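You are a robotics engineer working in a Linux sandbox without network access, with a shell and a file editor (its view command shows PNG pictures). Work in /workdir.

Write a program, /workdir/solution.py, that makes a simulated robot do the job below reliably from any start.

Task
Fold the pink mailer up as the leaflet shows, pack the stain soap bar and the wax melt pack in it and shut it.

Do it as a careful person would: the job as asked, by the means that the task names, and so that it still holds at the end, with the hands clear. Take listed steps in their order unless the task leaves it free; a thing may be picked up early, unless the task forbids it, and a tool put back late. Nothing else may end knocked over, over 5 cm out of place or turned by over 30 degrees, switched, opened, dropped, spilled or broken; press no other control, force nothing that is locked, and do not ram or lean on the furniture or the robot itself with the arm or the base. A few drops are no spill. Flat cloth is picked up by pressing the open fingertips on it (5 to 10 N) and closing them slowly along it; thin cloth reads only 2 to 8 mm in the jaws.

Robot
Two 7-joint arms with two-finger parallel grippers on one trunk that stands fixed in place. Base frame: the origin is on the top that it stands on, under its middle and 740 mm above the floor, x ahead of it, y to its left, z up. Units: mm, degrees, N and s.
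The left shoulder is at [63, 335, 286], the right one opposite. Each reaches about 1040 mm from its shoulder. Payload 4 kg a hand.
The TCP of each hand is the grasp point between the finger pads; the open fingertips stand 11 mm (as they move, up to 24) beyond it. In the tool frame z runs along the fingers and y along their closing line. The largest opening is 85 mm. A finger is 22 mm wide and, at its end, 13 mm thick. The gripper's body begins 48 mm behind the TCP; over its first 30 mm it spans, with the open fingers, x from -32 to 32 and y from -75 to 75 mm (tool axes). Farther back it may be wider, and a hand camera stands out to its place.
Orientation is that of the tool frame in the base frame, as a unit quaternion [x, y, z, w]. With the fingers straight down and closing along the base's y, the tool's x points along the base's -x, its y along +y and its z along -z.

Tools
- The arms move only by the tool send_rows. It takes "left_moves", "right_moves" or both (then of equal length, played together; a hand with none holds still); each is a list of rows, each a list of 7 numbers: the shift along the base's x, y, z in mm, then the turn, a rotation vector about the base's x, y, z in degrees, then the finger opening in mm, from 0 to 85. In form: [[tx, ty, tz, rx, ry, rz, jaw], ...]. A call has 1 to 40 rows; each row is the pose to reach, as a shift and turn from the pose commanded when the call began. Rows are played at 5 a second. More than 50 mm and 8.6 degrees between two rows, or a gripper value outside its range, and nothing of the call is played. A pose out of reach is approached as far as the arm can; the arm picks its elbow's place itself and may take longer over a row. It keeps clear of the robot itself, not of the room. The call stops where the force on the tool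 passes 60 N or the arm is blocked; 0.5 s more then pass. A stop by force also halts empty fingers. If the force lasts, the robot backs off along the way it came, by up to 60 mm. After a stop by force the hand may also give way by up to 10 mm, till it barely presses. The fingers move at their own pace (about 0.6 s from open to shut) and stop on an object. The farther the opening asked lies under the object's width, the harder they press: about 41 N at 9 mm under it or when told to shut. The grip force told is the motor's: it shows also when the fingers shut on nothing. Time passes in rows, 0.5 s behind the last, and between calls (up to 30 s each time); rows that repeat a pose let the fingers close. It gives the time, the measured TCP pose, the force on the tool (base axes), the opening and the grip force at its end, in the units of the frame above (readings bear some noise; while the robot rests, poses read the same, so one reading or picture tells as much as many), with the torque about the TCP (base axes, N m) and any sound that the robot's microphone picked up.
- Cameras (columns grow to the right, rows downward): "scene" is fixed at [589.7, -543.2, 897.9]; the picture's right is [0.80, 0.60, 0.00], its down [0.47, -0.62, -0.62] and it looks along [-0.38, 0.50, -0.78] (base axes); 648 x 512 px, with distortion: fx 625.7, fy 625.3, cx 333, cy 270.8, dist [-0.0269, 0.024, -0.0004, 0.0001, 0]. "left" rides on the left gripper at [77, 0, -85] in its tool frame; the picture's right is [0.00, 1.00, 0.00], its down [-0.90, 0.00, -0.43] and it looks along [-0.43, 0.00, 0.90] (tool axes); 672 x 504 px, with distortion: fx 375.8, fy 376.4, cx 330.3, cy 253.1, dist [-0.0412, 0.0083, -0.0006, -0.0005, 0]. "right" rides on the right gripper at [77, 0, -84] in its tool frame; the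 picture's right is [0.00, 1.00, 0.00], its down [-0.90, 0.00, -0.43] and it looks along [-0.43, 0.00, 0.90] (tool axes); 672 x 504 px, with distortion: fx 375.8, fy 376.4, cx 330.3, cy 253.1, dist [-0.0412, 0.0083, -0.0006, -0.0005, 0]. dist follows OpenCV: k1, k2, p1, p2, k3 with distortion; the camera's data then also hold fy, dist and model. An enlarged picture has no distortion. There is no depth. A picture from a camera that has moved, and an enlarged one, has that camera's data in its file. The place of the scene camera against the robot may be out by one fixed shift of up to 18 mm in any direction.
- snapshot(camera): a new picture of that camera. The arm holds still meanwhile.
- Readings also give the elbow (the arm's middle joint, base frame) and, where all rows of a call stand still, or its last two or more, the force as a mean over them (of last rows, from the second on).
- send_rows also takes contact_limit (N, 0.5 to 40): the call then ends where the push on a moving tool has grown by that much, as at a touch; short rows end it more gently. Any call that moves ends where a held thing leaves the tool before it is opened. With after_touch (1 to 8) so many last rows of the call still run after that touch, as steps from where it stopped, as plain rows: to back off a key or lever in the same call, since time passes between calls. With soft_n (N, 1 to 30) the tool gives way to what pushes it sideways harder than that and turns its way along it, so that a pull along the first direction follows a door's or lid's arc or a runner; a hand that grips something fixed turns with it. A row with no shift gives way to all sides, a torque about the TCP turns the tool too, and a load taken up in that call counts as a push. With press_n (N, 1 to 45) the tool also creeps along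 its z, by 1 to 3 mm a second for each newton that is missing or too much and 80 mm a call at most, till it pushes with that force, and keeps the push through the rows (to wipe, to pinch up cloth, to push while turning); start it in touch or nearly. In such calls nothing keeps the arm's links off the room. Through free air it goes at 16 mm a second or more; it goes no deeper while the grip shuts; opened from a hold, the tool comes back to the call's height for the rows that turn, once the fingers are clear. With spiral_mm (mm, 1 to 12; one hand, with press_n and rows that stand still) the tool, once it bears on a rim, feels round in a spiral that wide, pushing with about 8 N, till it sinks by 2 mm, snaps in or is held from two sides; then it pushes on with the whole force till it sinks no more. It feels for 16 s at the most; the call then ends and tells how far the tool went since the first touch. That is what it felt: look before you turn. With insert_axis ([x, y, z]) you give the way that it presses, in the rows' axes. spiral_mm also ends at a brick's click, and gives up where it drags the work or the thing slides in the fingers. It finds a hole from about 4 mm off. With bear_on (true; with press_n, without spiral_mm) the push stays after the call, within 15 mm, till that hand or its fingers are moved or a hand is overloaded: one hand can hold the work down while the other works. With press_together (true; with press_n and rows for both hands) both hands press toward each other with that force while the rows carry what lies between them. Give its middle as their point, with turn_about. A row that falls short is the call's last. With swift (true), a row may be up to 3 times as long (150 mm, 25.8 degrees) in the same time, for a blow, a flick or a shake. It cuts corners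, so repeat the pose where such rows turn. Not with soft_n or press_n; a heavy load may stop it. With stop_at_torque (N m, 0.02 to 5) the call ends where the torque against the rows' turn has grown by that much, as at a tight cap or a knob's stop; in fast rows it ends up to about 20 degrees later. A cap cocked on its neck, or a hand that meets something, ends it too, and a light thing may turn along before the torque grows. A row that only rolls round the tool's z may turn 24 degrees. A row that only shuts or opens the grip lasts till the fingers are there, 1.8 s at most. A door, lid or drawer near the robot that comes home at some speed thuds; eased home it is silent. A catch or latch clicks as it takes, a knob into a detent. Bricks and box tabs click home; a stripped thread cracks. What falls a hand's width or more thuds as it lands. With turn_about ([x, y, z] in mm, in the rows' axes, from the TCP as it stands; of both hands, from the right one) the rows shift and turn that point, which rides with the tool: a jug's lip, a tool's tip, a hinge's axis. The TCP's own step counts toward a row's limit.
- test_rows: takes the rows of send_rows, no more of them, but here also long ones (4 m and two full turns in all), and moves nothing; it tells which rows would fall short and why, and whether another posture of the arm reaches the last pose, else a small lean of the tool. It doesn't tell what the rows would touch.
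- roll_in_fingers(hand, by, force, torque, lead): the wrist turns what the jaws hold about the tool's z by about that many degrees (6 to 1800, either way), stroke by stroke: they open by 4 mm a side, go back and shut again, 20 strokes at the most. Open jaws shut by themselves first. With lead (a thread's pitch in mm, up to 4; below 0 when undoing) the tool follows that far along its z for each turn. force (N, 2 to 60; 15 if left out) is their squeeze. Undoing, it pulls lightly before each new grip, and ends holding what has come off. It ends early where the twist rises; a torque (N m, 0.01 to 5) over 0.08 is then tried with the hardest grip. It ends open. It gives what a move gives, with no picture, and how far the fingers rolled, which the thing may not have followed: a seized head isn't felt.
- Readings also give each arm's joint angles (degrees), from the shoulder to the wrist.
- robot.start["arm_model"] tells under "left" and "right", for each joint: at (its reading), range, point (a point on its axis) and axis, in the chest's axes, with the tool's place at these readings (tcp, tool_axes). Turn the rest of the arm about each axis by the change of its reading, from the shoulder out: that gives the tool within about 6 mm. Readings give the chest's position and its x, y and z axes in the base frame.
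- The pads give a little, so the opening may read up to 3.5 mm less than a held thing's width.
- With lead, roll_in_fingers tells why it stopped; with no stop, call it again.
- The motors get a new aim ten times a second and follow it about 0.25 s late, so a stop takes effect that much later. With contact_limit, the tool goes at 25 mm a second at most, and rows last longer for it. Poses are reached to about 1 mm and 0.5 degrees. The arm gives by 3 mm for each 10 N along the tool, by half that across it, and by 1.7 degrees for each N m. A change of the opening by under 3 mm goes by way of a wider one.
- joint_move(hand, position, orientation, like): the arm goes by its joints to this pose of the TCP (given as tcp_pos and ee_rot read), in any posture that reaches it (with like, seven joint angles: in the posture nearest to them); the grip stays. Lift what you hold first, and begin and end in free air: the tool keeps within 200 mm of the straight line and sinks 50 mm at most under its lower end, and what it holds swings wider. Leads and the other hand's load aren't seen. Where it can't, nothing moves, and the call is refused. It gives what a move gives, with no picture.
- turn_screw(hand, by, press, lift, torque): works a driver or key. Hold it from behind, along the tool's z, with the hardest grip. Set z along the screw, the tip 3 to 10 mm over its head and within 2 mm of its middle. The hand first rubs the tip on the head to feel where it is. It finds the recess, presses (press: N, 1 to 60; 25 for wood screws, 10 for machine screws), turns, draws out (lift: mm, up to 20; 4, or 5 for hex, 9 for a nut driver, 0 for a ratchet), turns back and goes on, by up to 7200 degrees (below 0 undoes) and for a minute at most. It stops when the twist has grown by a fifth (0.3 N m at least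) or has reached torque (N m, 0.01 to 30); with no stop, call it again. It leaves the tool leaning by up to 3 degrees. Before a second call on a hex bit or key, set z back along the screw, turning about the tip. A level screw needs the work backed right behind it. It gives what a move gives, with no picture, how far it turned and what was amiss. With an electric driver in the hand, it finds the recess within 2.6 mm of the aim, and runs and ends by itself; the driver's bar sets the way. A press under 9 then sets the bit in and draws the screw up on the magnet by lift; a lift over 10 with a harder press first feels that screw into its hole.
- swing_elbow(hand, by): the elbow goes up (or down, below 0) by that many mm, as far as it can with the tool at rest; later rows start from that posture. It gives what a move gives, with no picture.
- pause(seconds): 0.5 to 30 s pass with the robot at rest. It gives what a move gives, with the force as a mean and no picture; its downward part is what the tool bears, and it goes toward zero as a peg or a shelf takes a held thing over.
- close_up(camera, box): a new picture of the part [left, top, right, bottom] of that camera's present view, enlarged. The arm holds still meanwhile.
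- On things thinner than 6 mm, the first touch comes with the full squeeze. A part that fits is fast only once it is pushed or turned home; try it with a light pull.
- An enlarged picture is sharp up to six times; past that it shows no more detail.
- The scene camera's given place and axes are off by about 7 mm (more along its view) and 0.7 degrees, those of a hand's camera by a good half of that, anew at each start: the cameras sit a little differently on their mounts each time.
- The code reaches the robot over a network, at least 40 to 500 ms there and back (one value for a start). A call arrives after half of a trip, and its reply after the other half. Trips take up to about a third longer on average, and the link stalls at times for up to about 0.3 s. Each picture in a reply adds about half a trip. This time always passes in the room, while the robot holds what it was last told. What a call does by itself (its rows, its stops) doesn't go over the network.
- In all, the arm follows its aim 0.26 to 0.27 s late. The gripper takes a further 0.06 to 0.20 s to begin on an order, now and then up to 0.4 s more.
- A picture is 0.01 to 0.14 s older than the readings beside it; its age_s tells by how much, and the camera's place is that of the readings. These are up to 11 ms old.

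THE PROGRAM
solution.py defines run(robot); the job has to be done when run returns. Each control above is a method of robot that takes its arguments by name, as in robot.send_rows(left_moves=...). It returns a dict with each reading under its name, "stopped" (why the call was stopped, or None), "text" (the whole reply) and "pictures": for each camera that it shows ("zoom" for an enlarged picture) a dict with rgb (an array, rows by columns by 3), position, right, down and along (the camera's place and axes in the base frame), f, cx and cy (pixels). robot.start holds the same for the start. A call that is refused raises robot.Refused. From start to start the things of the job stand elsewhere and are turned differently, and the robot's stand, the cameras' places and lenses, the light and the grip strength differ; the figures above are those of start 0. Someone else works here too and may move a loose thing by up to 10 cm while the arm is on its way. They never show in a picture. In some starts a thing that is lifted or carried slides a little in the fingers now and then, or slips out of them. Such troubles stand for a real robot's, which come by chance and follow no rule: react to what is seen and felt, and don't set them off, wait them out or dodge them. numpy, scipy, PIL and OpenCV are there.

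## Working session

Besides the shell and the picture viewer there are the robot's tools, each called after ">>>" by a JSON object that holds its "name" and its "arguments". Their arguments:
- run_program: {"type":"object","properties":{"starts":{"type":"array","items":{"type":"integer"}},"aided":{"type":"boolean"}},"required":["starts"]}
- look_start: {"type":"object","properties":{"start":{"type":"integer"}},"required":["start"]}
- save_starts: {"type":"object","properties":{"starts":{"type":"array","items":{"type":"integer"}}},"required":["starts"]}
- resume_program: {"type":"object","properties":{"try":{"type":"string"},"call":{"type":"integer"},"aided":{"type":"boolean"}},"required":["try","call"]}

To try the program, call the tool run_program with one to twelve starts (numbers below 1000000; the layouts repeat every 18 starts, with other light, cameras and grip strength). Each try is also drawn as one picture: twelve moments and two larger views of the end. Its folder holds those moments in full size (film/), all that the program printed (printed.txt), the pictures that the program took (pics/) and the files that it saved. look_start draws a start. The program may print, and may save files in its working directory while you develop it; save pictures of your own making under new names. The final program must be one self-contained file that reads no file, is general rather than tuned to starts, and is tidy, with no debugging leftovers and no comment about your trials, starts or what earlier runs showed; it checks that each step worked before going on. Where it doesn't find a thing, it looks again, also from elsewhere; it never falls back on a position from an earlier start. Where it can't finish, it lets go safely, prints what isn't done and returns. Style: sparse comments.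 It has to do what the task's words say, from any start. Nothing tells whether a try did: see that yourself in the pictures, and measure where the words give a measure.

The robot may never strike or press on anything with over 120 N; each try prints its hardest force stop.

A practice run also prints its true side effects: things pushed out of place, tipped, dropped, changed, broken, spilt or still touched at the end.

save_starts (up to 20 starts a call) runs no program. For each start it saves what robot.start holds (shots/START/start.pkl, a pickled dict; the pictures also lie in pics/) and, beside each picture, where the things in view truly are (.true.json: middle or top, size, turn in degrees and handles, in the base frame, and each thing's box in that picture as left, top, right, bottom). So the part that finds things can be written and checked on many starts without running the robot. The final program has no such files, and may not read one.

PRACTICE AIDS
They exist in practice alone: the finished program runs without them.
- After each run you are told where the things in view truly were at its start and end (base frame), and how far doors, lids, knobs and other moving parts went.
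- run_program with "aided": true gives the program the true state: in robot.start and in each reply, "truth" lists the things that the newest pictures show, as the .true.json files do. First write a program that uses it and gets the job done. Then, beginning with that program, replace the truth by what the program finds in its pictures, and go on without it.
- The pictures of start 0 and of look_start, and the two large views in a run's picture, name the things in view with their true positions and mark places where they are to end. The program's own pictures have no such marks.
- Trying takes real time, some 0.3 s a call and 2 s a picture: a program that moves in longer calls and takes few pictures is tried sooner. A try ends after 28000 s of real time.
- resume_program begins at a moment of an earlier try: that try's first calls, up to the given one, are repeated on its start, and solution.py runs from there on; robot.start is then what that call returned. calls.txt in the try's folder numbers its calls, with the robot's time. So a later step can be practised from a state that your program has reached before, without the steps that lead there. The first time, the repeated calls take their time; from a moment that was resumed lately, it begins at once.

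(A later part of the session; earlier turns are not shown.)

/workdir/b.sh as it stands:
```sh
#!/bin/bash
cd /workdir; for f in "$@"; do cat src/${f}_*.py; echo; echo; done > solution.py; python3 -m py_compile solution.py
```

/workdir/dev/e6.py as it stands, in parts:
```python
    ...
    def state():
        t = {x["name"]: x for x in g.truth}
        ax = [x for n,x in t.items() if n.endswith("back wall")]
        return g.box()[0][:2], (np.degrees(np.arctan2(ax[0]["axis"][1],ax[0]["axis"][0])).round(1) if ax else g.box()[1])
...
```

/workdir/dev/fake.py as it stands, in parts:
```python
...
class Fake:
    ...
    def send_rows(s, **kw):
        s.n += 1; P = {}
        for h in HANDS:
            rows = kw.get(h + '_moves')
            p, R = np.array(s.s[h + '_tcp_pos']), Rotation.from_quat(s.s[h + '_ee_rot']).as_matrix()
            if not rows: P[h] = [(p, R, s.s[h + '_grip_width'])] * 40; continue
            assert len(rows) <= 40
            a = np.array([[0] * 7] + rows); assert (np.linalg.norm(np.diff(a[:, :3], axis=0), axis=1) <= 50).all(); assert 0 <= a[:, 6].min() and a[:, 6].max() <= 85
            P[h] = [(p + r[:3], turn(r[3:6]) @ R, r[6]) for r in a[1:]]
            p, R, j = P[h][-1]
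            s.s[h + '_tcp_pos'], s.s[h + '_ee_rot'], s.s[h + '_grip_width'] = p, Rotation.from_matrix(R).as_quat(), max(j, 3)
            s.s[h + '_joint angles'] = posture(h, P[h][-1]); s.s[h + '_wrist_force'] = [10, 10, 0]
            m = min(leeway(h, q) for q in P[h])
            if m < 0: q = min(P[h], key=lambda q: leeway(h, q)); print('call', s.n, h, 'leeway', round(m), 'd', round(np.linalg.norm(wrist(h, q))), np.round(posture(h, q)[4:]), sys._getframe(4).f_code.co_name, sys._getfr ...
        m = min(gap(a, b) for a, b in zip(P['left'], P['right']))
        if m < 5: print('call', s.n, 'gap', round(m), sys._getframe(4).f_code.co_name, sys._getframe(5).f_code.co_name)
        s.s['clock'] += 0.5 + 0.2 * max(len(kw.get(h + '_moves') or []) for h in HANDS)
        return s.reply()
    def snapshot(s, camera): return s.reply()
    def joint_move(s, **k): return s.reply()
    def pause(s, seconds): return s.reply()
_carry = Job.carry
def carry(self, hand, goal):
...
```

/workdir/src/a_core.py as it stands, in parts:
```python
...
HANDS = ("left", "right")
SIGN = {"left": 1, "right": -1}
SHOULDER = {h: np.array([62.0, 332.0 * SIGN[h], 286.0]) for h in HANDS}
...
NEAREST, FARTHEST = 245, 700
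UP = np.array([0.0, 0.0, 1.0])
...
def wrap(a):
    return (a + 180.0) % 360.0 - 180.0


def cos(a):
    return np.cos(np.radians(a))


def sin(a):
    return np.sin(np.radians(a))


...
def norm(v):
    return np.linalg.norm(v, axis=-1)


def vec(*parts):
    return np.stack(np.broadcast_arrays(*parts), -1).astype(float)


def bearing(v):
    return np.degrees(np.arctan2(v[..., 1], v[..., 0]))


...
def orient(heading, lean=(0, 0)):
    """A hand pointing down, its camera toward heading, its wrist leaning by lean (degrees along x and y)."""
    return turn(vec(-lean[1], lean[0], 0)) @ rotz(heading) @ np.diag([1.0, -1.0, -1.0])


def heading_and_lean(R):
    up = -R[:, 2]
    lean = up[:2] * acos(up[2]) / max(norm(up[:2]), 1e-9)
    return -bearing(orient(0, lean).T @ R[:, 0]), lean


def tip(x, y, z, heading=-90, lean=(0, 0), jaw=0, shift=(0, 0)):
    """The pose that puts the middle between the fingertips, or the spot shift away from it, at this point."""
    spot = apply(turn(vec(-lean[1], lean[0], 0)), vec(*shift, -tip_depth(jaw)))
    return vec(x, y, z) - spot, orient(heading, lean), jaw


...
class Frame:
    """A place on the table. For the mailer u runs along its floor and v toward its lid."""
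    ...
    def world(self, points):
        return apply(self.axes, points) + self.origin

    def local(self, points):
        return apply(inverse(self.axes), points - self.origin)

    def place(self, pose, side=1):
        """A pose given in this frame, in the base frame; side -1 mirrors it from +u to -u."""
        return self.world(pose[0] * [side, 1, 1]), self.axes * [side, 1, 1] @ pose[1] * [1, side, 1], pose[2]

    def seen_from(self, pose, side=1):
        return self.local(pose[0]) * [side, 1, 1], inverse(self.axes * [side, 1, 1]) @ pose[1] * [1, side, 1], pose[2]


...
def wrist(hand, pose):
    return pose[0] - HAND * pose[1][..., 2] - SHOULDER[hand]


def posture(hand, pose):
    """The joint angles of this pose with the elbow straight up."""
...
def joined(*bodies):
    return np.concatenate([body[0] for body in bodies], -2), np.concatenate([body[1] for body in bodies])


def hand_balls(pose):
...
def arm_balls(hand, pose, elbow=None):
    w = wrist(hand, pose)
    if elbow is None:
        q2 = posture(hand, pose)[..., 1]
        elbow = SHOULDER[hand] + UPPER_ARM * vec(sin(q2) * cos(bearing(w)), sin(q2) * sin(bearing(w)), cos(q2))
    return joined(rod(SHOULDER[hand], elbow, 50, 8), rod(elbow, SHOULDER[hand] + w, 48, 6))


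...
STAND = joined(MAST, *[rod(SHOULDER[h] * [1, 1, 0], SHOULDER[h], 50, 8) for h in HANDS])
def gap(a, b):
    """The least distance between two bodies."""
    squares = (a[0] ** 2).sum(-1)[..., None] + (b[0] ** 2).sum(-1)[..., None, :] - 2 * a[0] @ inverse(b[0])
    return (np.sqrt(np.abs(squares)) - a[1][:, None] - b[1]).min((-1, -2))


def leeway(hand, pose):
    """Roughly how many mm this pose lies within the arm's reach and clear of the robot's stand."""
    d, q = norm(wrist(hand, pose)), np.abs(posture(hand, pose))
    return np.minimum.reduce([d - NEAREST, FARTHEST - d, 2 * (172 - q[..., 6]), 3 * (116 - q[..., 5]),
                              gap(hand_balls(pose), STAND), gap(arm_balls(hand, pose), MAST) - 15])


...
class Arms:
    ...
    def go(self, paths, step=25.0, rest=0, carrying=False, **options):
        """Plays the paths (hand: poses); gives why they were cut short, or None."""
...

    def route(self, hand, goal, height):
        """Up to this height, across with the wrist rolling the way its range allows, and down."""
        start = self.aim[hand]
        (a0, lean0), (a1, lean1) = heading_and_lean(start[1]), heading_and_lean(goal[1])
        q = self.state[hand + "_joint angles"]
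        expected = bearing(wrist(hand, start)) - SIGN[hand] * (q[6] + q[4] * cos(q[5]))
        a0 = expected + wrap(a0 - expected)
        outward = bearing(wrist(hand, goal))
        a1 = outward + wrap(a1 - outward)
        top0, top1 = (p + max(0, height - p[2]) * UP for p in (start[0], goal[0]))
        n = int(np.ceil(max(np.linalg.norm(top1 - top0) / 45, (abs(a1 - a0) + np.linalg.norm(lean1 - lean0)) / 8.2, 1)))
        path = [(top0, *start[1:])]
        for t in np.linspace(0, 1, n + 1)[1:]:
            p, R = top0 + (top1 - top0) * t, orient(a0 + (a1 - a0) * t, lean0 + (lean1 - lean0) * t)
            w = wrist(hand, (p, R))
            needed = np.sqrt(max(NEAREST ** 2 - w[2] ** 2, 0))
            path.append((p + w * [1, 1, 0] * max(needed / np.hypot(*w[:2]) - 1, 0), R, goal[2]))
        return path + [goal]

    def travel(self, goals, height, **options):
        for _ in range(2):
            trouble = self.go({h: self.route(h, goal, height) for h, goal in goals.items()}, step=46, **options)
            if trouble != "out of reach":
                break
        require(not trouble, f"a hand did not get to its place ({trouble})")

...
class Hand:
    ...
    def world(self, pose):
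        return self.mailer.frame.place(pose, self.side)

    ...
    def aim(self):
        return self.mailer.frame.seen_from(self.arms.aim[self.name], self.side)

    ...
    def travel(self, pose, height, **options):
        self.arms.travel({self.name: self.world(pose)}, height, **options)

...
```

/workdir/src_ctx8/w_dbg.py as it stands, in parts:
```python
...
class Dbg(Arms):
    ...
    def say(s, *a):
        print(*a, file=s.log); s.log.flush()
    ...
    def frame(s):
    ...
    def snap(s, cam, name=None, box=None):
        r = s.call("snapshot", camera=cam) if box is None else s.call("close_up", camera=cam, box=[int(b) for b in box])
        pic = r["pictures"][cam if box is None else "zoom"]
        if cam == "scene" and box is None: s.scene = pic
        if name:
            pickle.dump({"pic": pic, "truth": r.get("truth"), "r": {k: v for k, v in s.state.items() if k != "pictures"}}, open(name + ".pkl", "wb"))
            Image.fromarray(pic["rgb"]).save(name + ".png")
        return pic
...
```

```bash
cd /workdir; free -m; cat > /tmp/an.py <<'E'
import pickle, time, sys
exec(open('/workdir/src/a_core.py').read())
FARTHEST=715
REC=pickle.load(open('/workdir/dev/rec.pkl','rb'))
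work=[r for r in REC if r[0] not in('front','pack') and r[1]!='tilt_floor' and not (r[1]=='bear' and r[0]=='back' and r[3][0][1]>50)]
def thin(rs):
    out=[]
    for r in rs:
        if not any(o[2]==r[2] and o[1]==r[1] and np.abs(hand_balls(o[3])[0]-hand_balls(r[3])[0]).max()<25 for o in out): out.append(r)
    return out
work=thin(work)
own=lambda r: Frame(0,0,0).seen_from(r[3],SIGN[r[2]])
G={'both':[],'overbend':[],'side2hold':[],'flap':[],'tuck':[]}
for r in work:
    if r[1].startswith('overbend'): G['overbend'].append((r[1],1,own(r)))
    elif r[1] in('clamp_walls',): G['side2hold'].append((r[1],1,own(r)))
    elif r[1] in('flatten_ears',): G['side2hold'].append((r[1],1,own(r)))
    elif r[1]=='fold_flap': G['flap'].append((r[1],1,own(r)))
    elif r[1]=='tuck_flap': G['tuck'].append((r[1],1 if r[2]=='right' else -1,own(r)))
    else: G['both'].append((r[1],1,own(r)))
b=[]
for n,s,p in G['both']:
    if not any(np.abs(hand_balls(o[2])[0]-hand_balls(p)[0]).max()<20 for o in b): b.append((n,s,p))
G['both']=[(n,s,p) for n,_,p in b for s in (1,-1)]
LEAF={1:(537,-120,-95),6:(583,-130,-38),7:(435,266,-88),17:(528,-122,-97),11:(300,555,42),14:(302,579,34)}
def leaf_dist(n,P):
    q=Frame(*LEAF[n]).local(P)   # v away from the blank
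    u,v,z=np.abs(q[...,0])-210,q[...,1]+96.5,q[...,2]
    t=np.clip((v*135+z*265)/(135**2+265**2),0,1); d=np.hypot(v-135*t,z-265*t)
    inside=(v*265>z*135)&(z<265)&(v<193)
    d=np.where(inside,0,np.minimum(d,np.hypot(np.maximum(np.maximum(v-193,135-v),0),np.maximum(z-265,0))))
    return np.minimum(np.hypot(d,np.maximum(u,0)),255-v)
def marg(n,g,h,p):
    P=Frame(*g.T).place(p,SIGN[h]); d=norm(wrist(h,P)); q=np.abs(posture(h,P)); c,r=hand_balls(P)
    return np.stack([d-NEAREST,FARTHEST-d,2*(172-q[:,6]),3*(116-q[:,5]),gap((c,r),STAND),(leaf_dist(n,c)-r).min(-1)-10],1)
if __name__=='__main__':
  for n in map(int,sys.argv[1:]):
    g=np.array(list(product(range(150,480,10),range(-450,451,15),range(0,181,5))),float)
    for h in HANDS:
        for _,_,p in b[::12]:
            d=norm(wrist(h,Frame(*g.T).place(p,SIGN[h]))); g=g[(d>NEAREST-25)&(d<FARTHEST+25)]
    g=g[leaf_dist(n,Frame(*g.T).world(np.array([0,-121,0.])))>30]
    m=np.full(len(g),99.)
    for i in np.random.RandomState(0).permutation(len(G['both'])):
        _,s,p=G['both'][i]
        m=np.minimum(m,np.concatenate([marg(n,g[k:k+500],HANDS[s<0],p).min(1) for k in range(0,len(g),500)])); g,m=g[m>-25],m[m>-25]
    M={k:np.array([np.min([marg(n,g,HANDS[s*w<0],p).min(1) for _,s,p in G[k]],0) for w in (1,-1)]) for k in G if k!='both'}
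    tot=np.minimum(m,np.min([v.max(0) for v in M.values()],0)); shown=[]
    for i in np.argsort(-tot):
        if any(np.abs(g[i]-o).max()<40 for o in shown): continue
        shown.append(g[i])
        A=np.array([marg(n,g[i:i+1],HANDS[s<0],p)[0] for _,s,p in G['both']]); w=np.argsort(A.min(1))[:3]
        print(n,g[i],round(tot[i]),{k:v[:,i].round().astype(int).tolist() for k,v in M.items()},[(G['both'][j][0],G['both'][j][1],'near far q7 q6 stand leaf'.split()[A[j].argmin()],round(A[j].min())) for j in w])
        if len(shown)>2: break
E
time timeout 500 python3 /tmp/an.py 1 17 7 6
```

```text
               total        used        free      shared  buff/cache   available
Mem:            3991         289        3580          13         341        3701
Swap:              0           0           0
1 [280. 225.  80.] -7 {'overbend': [-107, 27], 'side2hold': [26, 24], 'flap': [-1, -53], 'tuck': [3, -108]} [('crease_side', 1, 'near', -7), ('fold_ears', -1, 'leaf', -7), ('fold_ears', 1, 'near', -3)]
1 [290. 270.  80.] -13 {'overbend': [-114, -7], 'side2hold': [43, 19], 'flap': [-6, -58], 'tuck': [-5, -114]} [('fold_ears', -1, 'leaf', -13), ('crease_side', 1, 'near', -8), ('crease_side', 1, 'near', 1)]
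1 [270. 165.  85.] -16 {'overbend': [-69, 48], 'side2hold': [-1, 51], 'flap': [10, -58], 'tuck': [-15, -71]} [('fold_ears', -1, 'leaf', -16), ('pinch_wall', 1, 'near', -15), ('pinch_wall', 1, 'near', -15)]
17 [280. 240.  80.] -9 {'overbend': [-114, 13], 'side2hold': [29, 21], 'flap': [-1, -54], 'tuck': [5, -114]} [('fold_ears', -1, 'leaf', -9), ('crease_side', 1, 'near', -9), ('crease_side', 1, 'near', -8)]
17 [280. 195.  80.] -14 {'overbend': [-91, 56], 'side2hold': [22, 30], 'flap': [-1, -58], 'tuck': [1, -92]} [('fold_ears', -1, 'leaf', -14), ('roll_side', -1, 'near', -10), ('tuck_wings', -1, 'near', -2)]
17 [330. 255.  50.] -18 {'overbend': [-46, -18], 'side2hold': [124, 28], 'flap': [-36, -5], 'tuck': [-13, -45]} [('fold_wing', -1, 'q7', -7), ('fold_ears', -1, 'q7', -4), ('fold_ears', -1, 'q7', 9)]
7 [ 280. -240.  110.] -22 {'overbend': [-12, -113], 'side2hold': [-13, 47], 'flap': [-15, -96], 'tuck': [-113, -14]} [('roll_side', 1, 'near', -22), ('tuck_wings', -1, 'leaf', -18), ('fold_ears', -1, 'leaf', -17)]
7 [ 280. -285.  105.] -34 {'overbend': [-34, -120], 'side2hold': [-1, 44], 'flap': [-33, -92], 'tuck': [-119, -28]} [('crease_side', -1, 'near', -21), ('fold_ears', -1, 'leaf', -4), ('fold_wing', 1, 'q7', -3)]
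7 [ 300. -330.  105.] -52 {'overbend': [-52, -95], 'side2hold': [-1, 74], 'flap': [-51, -110], 'tuck': [-94, -22]} [('fold_ears', -1, 'leaf', -22), ('fold_ears', -1, 'leaf', -19), ('tuck_wings', -1, 'leaf', -15)]
6 [ 310. -315.  145.] -21 {'overbend': [-103, -18], 'side2hold': [51, 114], 'flap': [-11, -45], 'tuck': [-21, -46]} [('fold_ears', 1, 'stand', -14), ('tuck_wings', 1, 'q7', -10), ('tuck_wings', 1, 'q7', -8)]
6 [ 310. -360.  135.] -22 {'overbend': [-115, -16], 'side2hold': [52, 122], 'flap': [-20, -4], 'tuck': [-22, -70]} [('crease_side', 1, 'far', -19), ('fold_ears', 1, 'stand', -15), ('tuck_wings', 1, 'q7', -14)]
6 [ 300. -255.  135.] -36 {'overbend': [-36, -65], 'side2hold': [52, 95], 'flap': [-36, -58], 'tuck': [-63, -23]} [('fold_ears', -1, 'leaf', -13), ('fold_ears', 1, 'stand', -11), ('fold_ears', 1, 'stand', -9)]
real	0m43.077s
user	0m36.320s
sys	0m4.963s
```

```bash
cd /workdir; python3 -c "
import pickle, numpy as np, cv2
rows=[]
for n in (1,6,7,11,14,17,3,12):
    s=pickle.load(open(f'shots/{n}/start.pkl','rb'))
    r=np.hstack([cv2.resize(s['pictures'][c]['rgb'],(400,300),interpolation=cv2.INTER_AREA) for c in ('left','right')]).copy()
    cv2.putText(r,str(n),(5,25),0,0.9,(255,255,0),2); rows.append(r)
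cv2.imwrite('pics/m.png',np.hstack([np.vstack(rows[:4]),np.vstack(rows[4:])])[...,::-1])
"
```

```text
(no output)
```

View /workdir/pics/m.png

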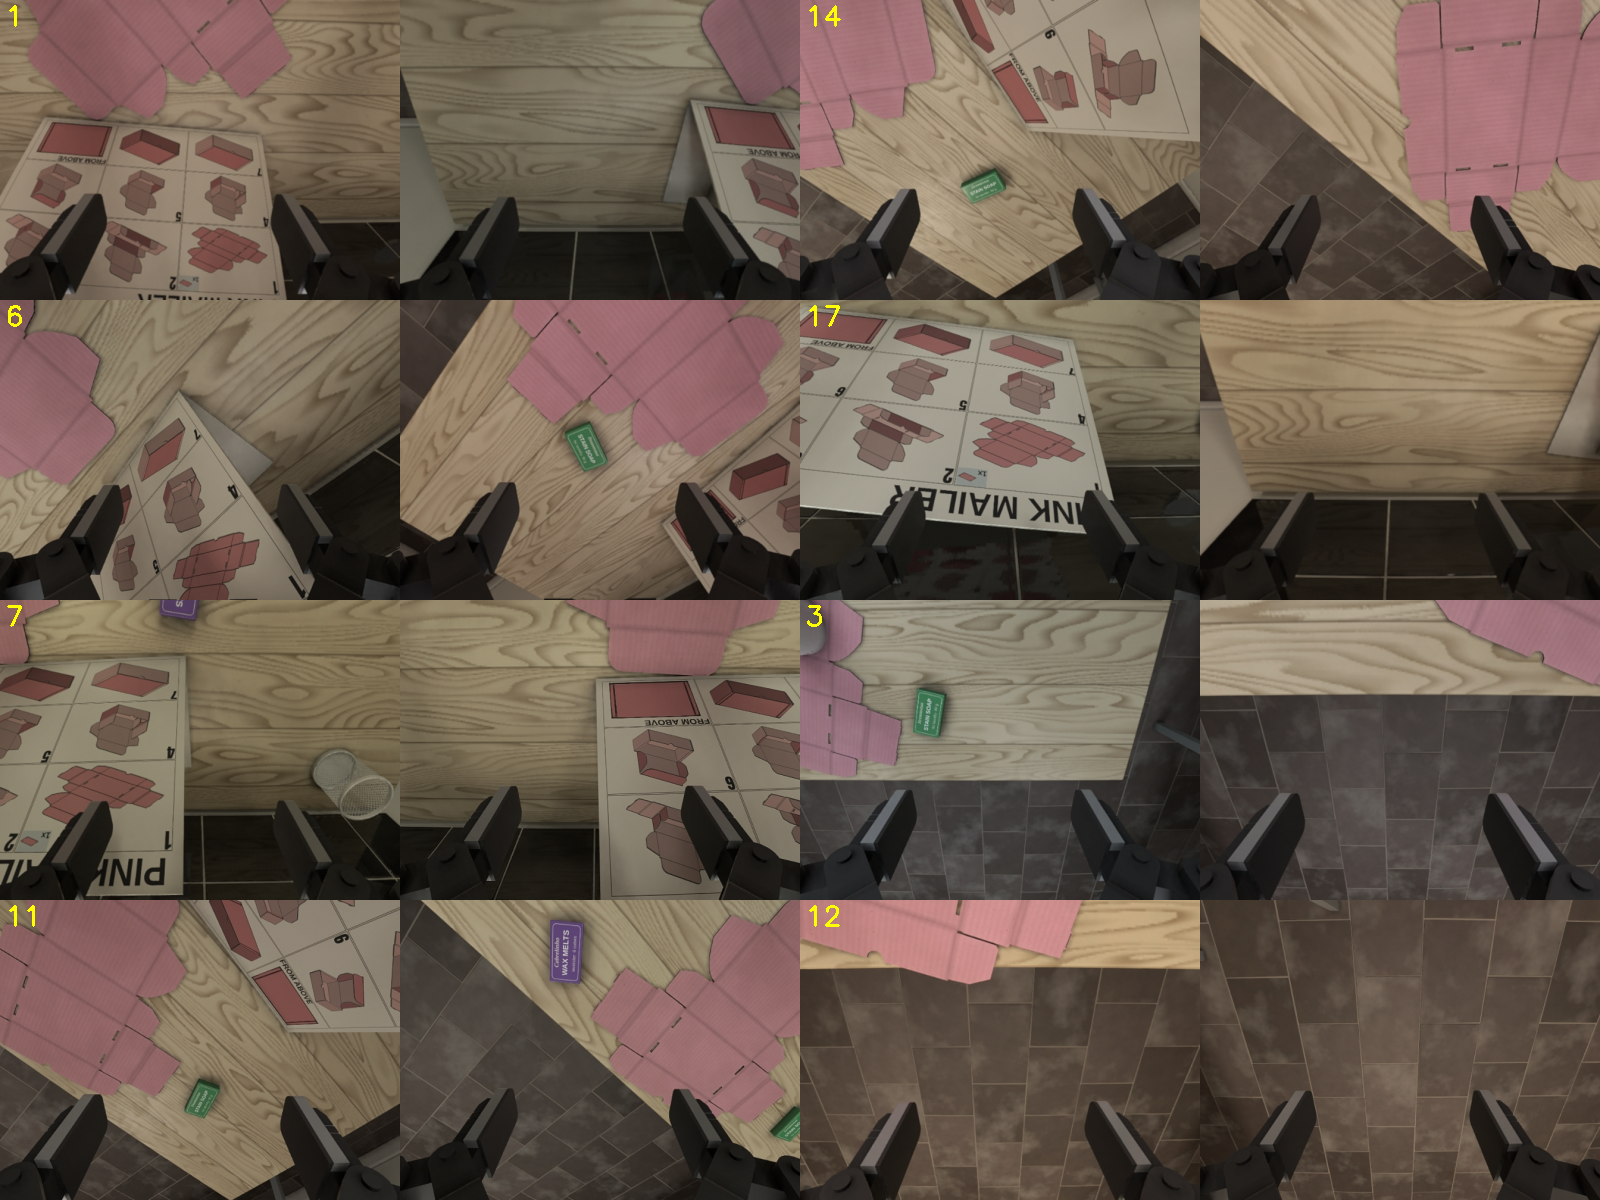

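```bash
cd /workdir
cat > src/y_exp.py <<'E'
def run(robot):
    g = Dbg(robot); D = []
    def shot(tag, cams):
        for c in cams:
            pic = g.snap(c)
            D.append(dict(tag=tag, cam=c, pic=pic, truth=g.truth, poses={h: g.pose(h) for h in HANDS}, elbow={h: g.state[h + "_elbow"] for h in HANDS}))
    def pair(tag):
        shot(tag + "a", HANDS)
        g.go({h: [(g.aim[h][0] + 50 * g.aim[h][1][:, 1] * (1 if wrist(h, g.aim[h]) @ g.aim[h][1][:, 1] < 0 else -1), *g.aim[h][1:])] for h in HANDS}, step=46, rest=1)
        shot(tag + "b", HANDS)
    try:
        F = g.frame(); six = F.origin[1] < -400
        goals = {}
        for h in HANDS:
            p = g.aim[h][0]; w = (p - SHOULDER[h])[:2]
            goals[h] = tip(*(SHOULDER[h][:2] + w * np.clip(norm(w), 340, 540) / norm(w)), 380, 180, jaw=85)
        g.travel(goals, 380, rest=1); pair("p1"); shot("p1", ["scene"])
        for k, roll in enumerate((110, 0, -110)):
            spots = {"left": (340, -60) if six else (370, 300), "right": (340, -520) if six else (370, -300)}
            g.travel({h: tip(*spots[h], 380, bearing(vec(*spots[h], 0) - SHOULDER[h]) - SIGN[h] * roll, jaw=85) for h in HANDS}, 380, rest=1)
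            pair(f"p2{k}"); shot(f"p2{k}", ["scene"])
        rest = dict(g.aim); c = F.world(vec(0, 50, 0))
        for h in HANDS:
            o = HANDS[h == "left"]
            for k, roll in enumerate((-100, 0, 100)):
                best = None
                for dx, dy in product(range(-240, 241, 30), repeat=2):
                    x, y = c[0] + dx, c[1] + dy; a = bearing(vec(x, y, 0) - SHOULDER[h]) - SIGN[h] * roll
                    pose = tip(x, y, 290, a, jaw=85); miss = norm(vec(dx - 60 * cos(a), dy - 60 * sin(a)))
                    if (best is None or miss < best[0]) and leeway(h, pose) > 15 and norm(wrist(h, pose)[:2]) > 290 and gap(joined(hand_balls(pose), arm_balls(h, pose)), joined(hand_balls(rest[o]), arm_balls(o, rest[o]))) > 15: best = miss, pose
                if best: g.travel({h: best[1]}, 300, rest=1); shot(f"p3{k}", [h])
            g.travel({h: rest[h]}, 380)
        shot("end", ["scene"])
    except Exception:
        import traceback; g.say(traceback.format_exc()); print("CRASH", traceback.format_exc()[-300:])
    pickle.dump(D, open("survey.pkl", "wb"))
E
python3 - <<'E'
s=open('/workdir/src/a_core.py').read()
old=s[s.index('    def route(self'):s.index('    def travel(self, goals')]
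new='''    def route(self, hand, goal, height):
        """Up to this height, across with the wrist rolling the way its range allows, and down."""
        start = self.aim[hand]
        (a0, lean0), (a1, lean1) = heading_and_lean(start[1]), heading_and_lean(goal[1])
        q = self.state[hand + "_joint angles"]
        expected = -SIGN[hand] * (q[6] + q[4] * cos(q[5]))
        roll0, roll1 = expected + wrap(a0 - bearing(wrist(hand, start)) - expected), wrap(a1 - bearing(wrist(hand, goal)))
        top0, top1 = (p + max(0, height - p[2]) * UP for p in (start[0], goal[0]))
        n = int(np.ceil(max(norm(top1 - top0) / 45, (abs(wrap(a1 - a0)) + norm(lean1 - lean0)) / 8, abs(roll1 - roll0) / 8, 1)))
        path = [(top0, *start[1:])]
        for t in np.linspace(0, 1, n + 1)[1:]:
            p, lean = top0 + (top1 - top0) * t, lean0 + (lean1 - lean0) * t
            w = wrist(hand, (p, orient(0, lean)))
            needed = np.sqrt(max(NEAREST ** 2 - w[2] ** 2, 0))
            path.append((p + w * [1, 1, 0] * max(needed / norm(w[:2]) - 1, 0), orient(bearing(w) + roll0 + (roll1 - roll0) * t, lean), goal[2]))
        return path + [goal]

'''
open('/workdir/src/a_core.py','w').write(s.replace(old,new))
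E
./b.sh a w y; sed -i 's/^_carry = Job.carry/if "Job" not in globals():\n    class Job: carry = None\n_carry = Job.carry/' dev/fake.py; sed -i 's/def snapshot(s, camera): return s.reply()/def snapshot(s, camera): return s.reply()/; s/m = min(gap(a, b) for a, b in zip/m = min(gap(hand_balls(a), hand_balls(b)) for a, b in zip/' dev/fake.py; for n in 1 6 7 2; do timeout 100 python3 dev/fake.py $n | tail -5; done
```

```text
calls 19 clock 75
call 12 left leeway -20 d 720 [  0. 111. 100.] go travel
calls 18 clock 66
calls 19 clock 76
call 16 gap -35 go travel
calls 19 clock 72
```

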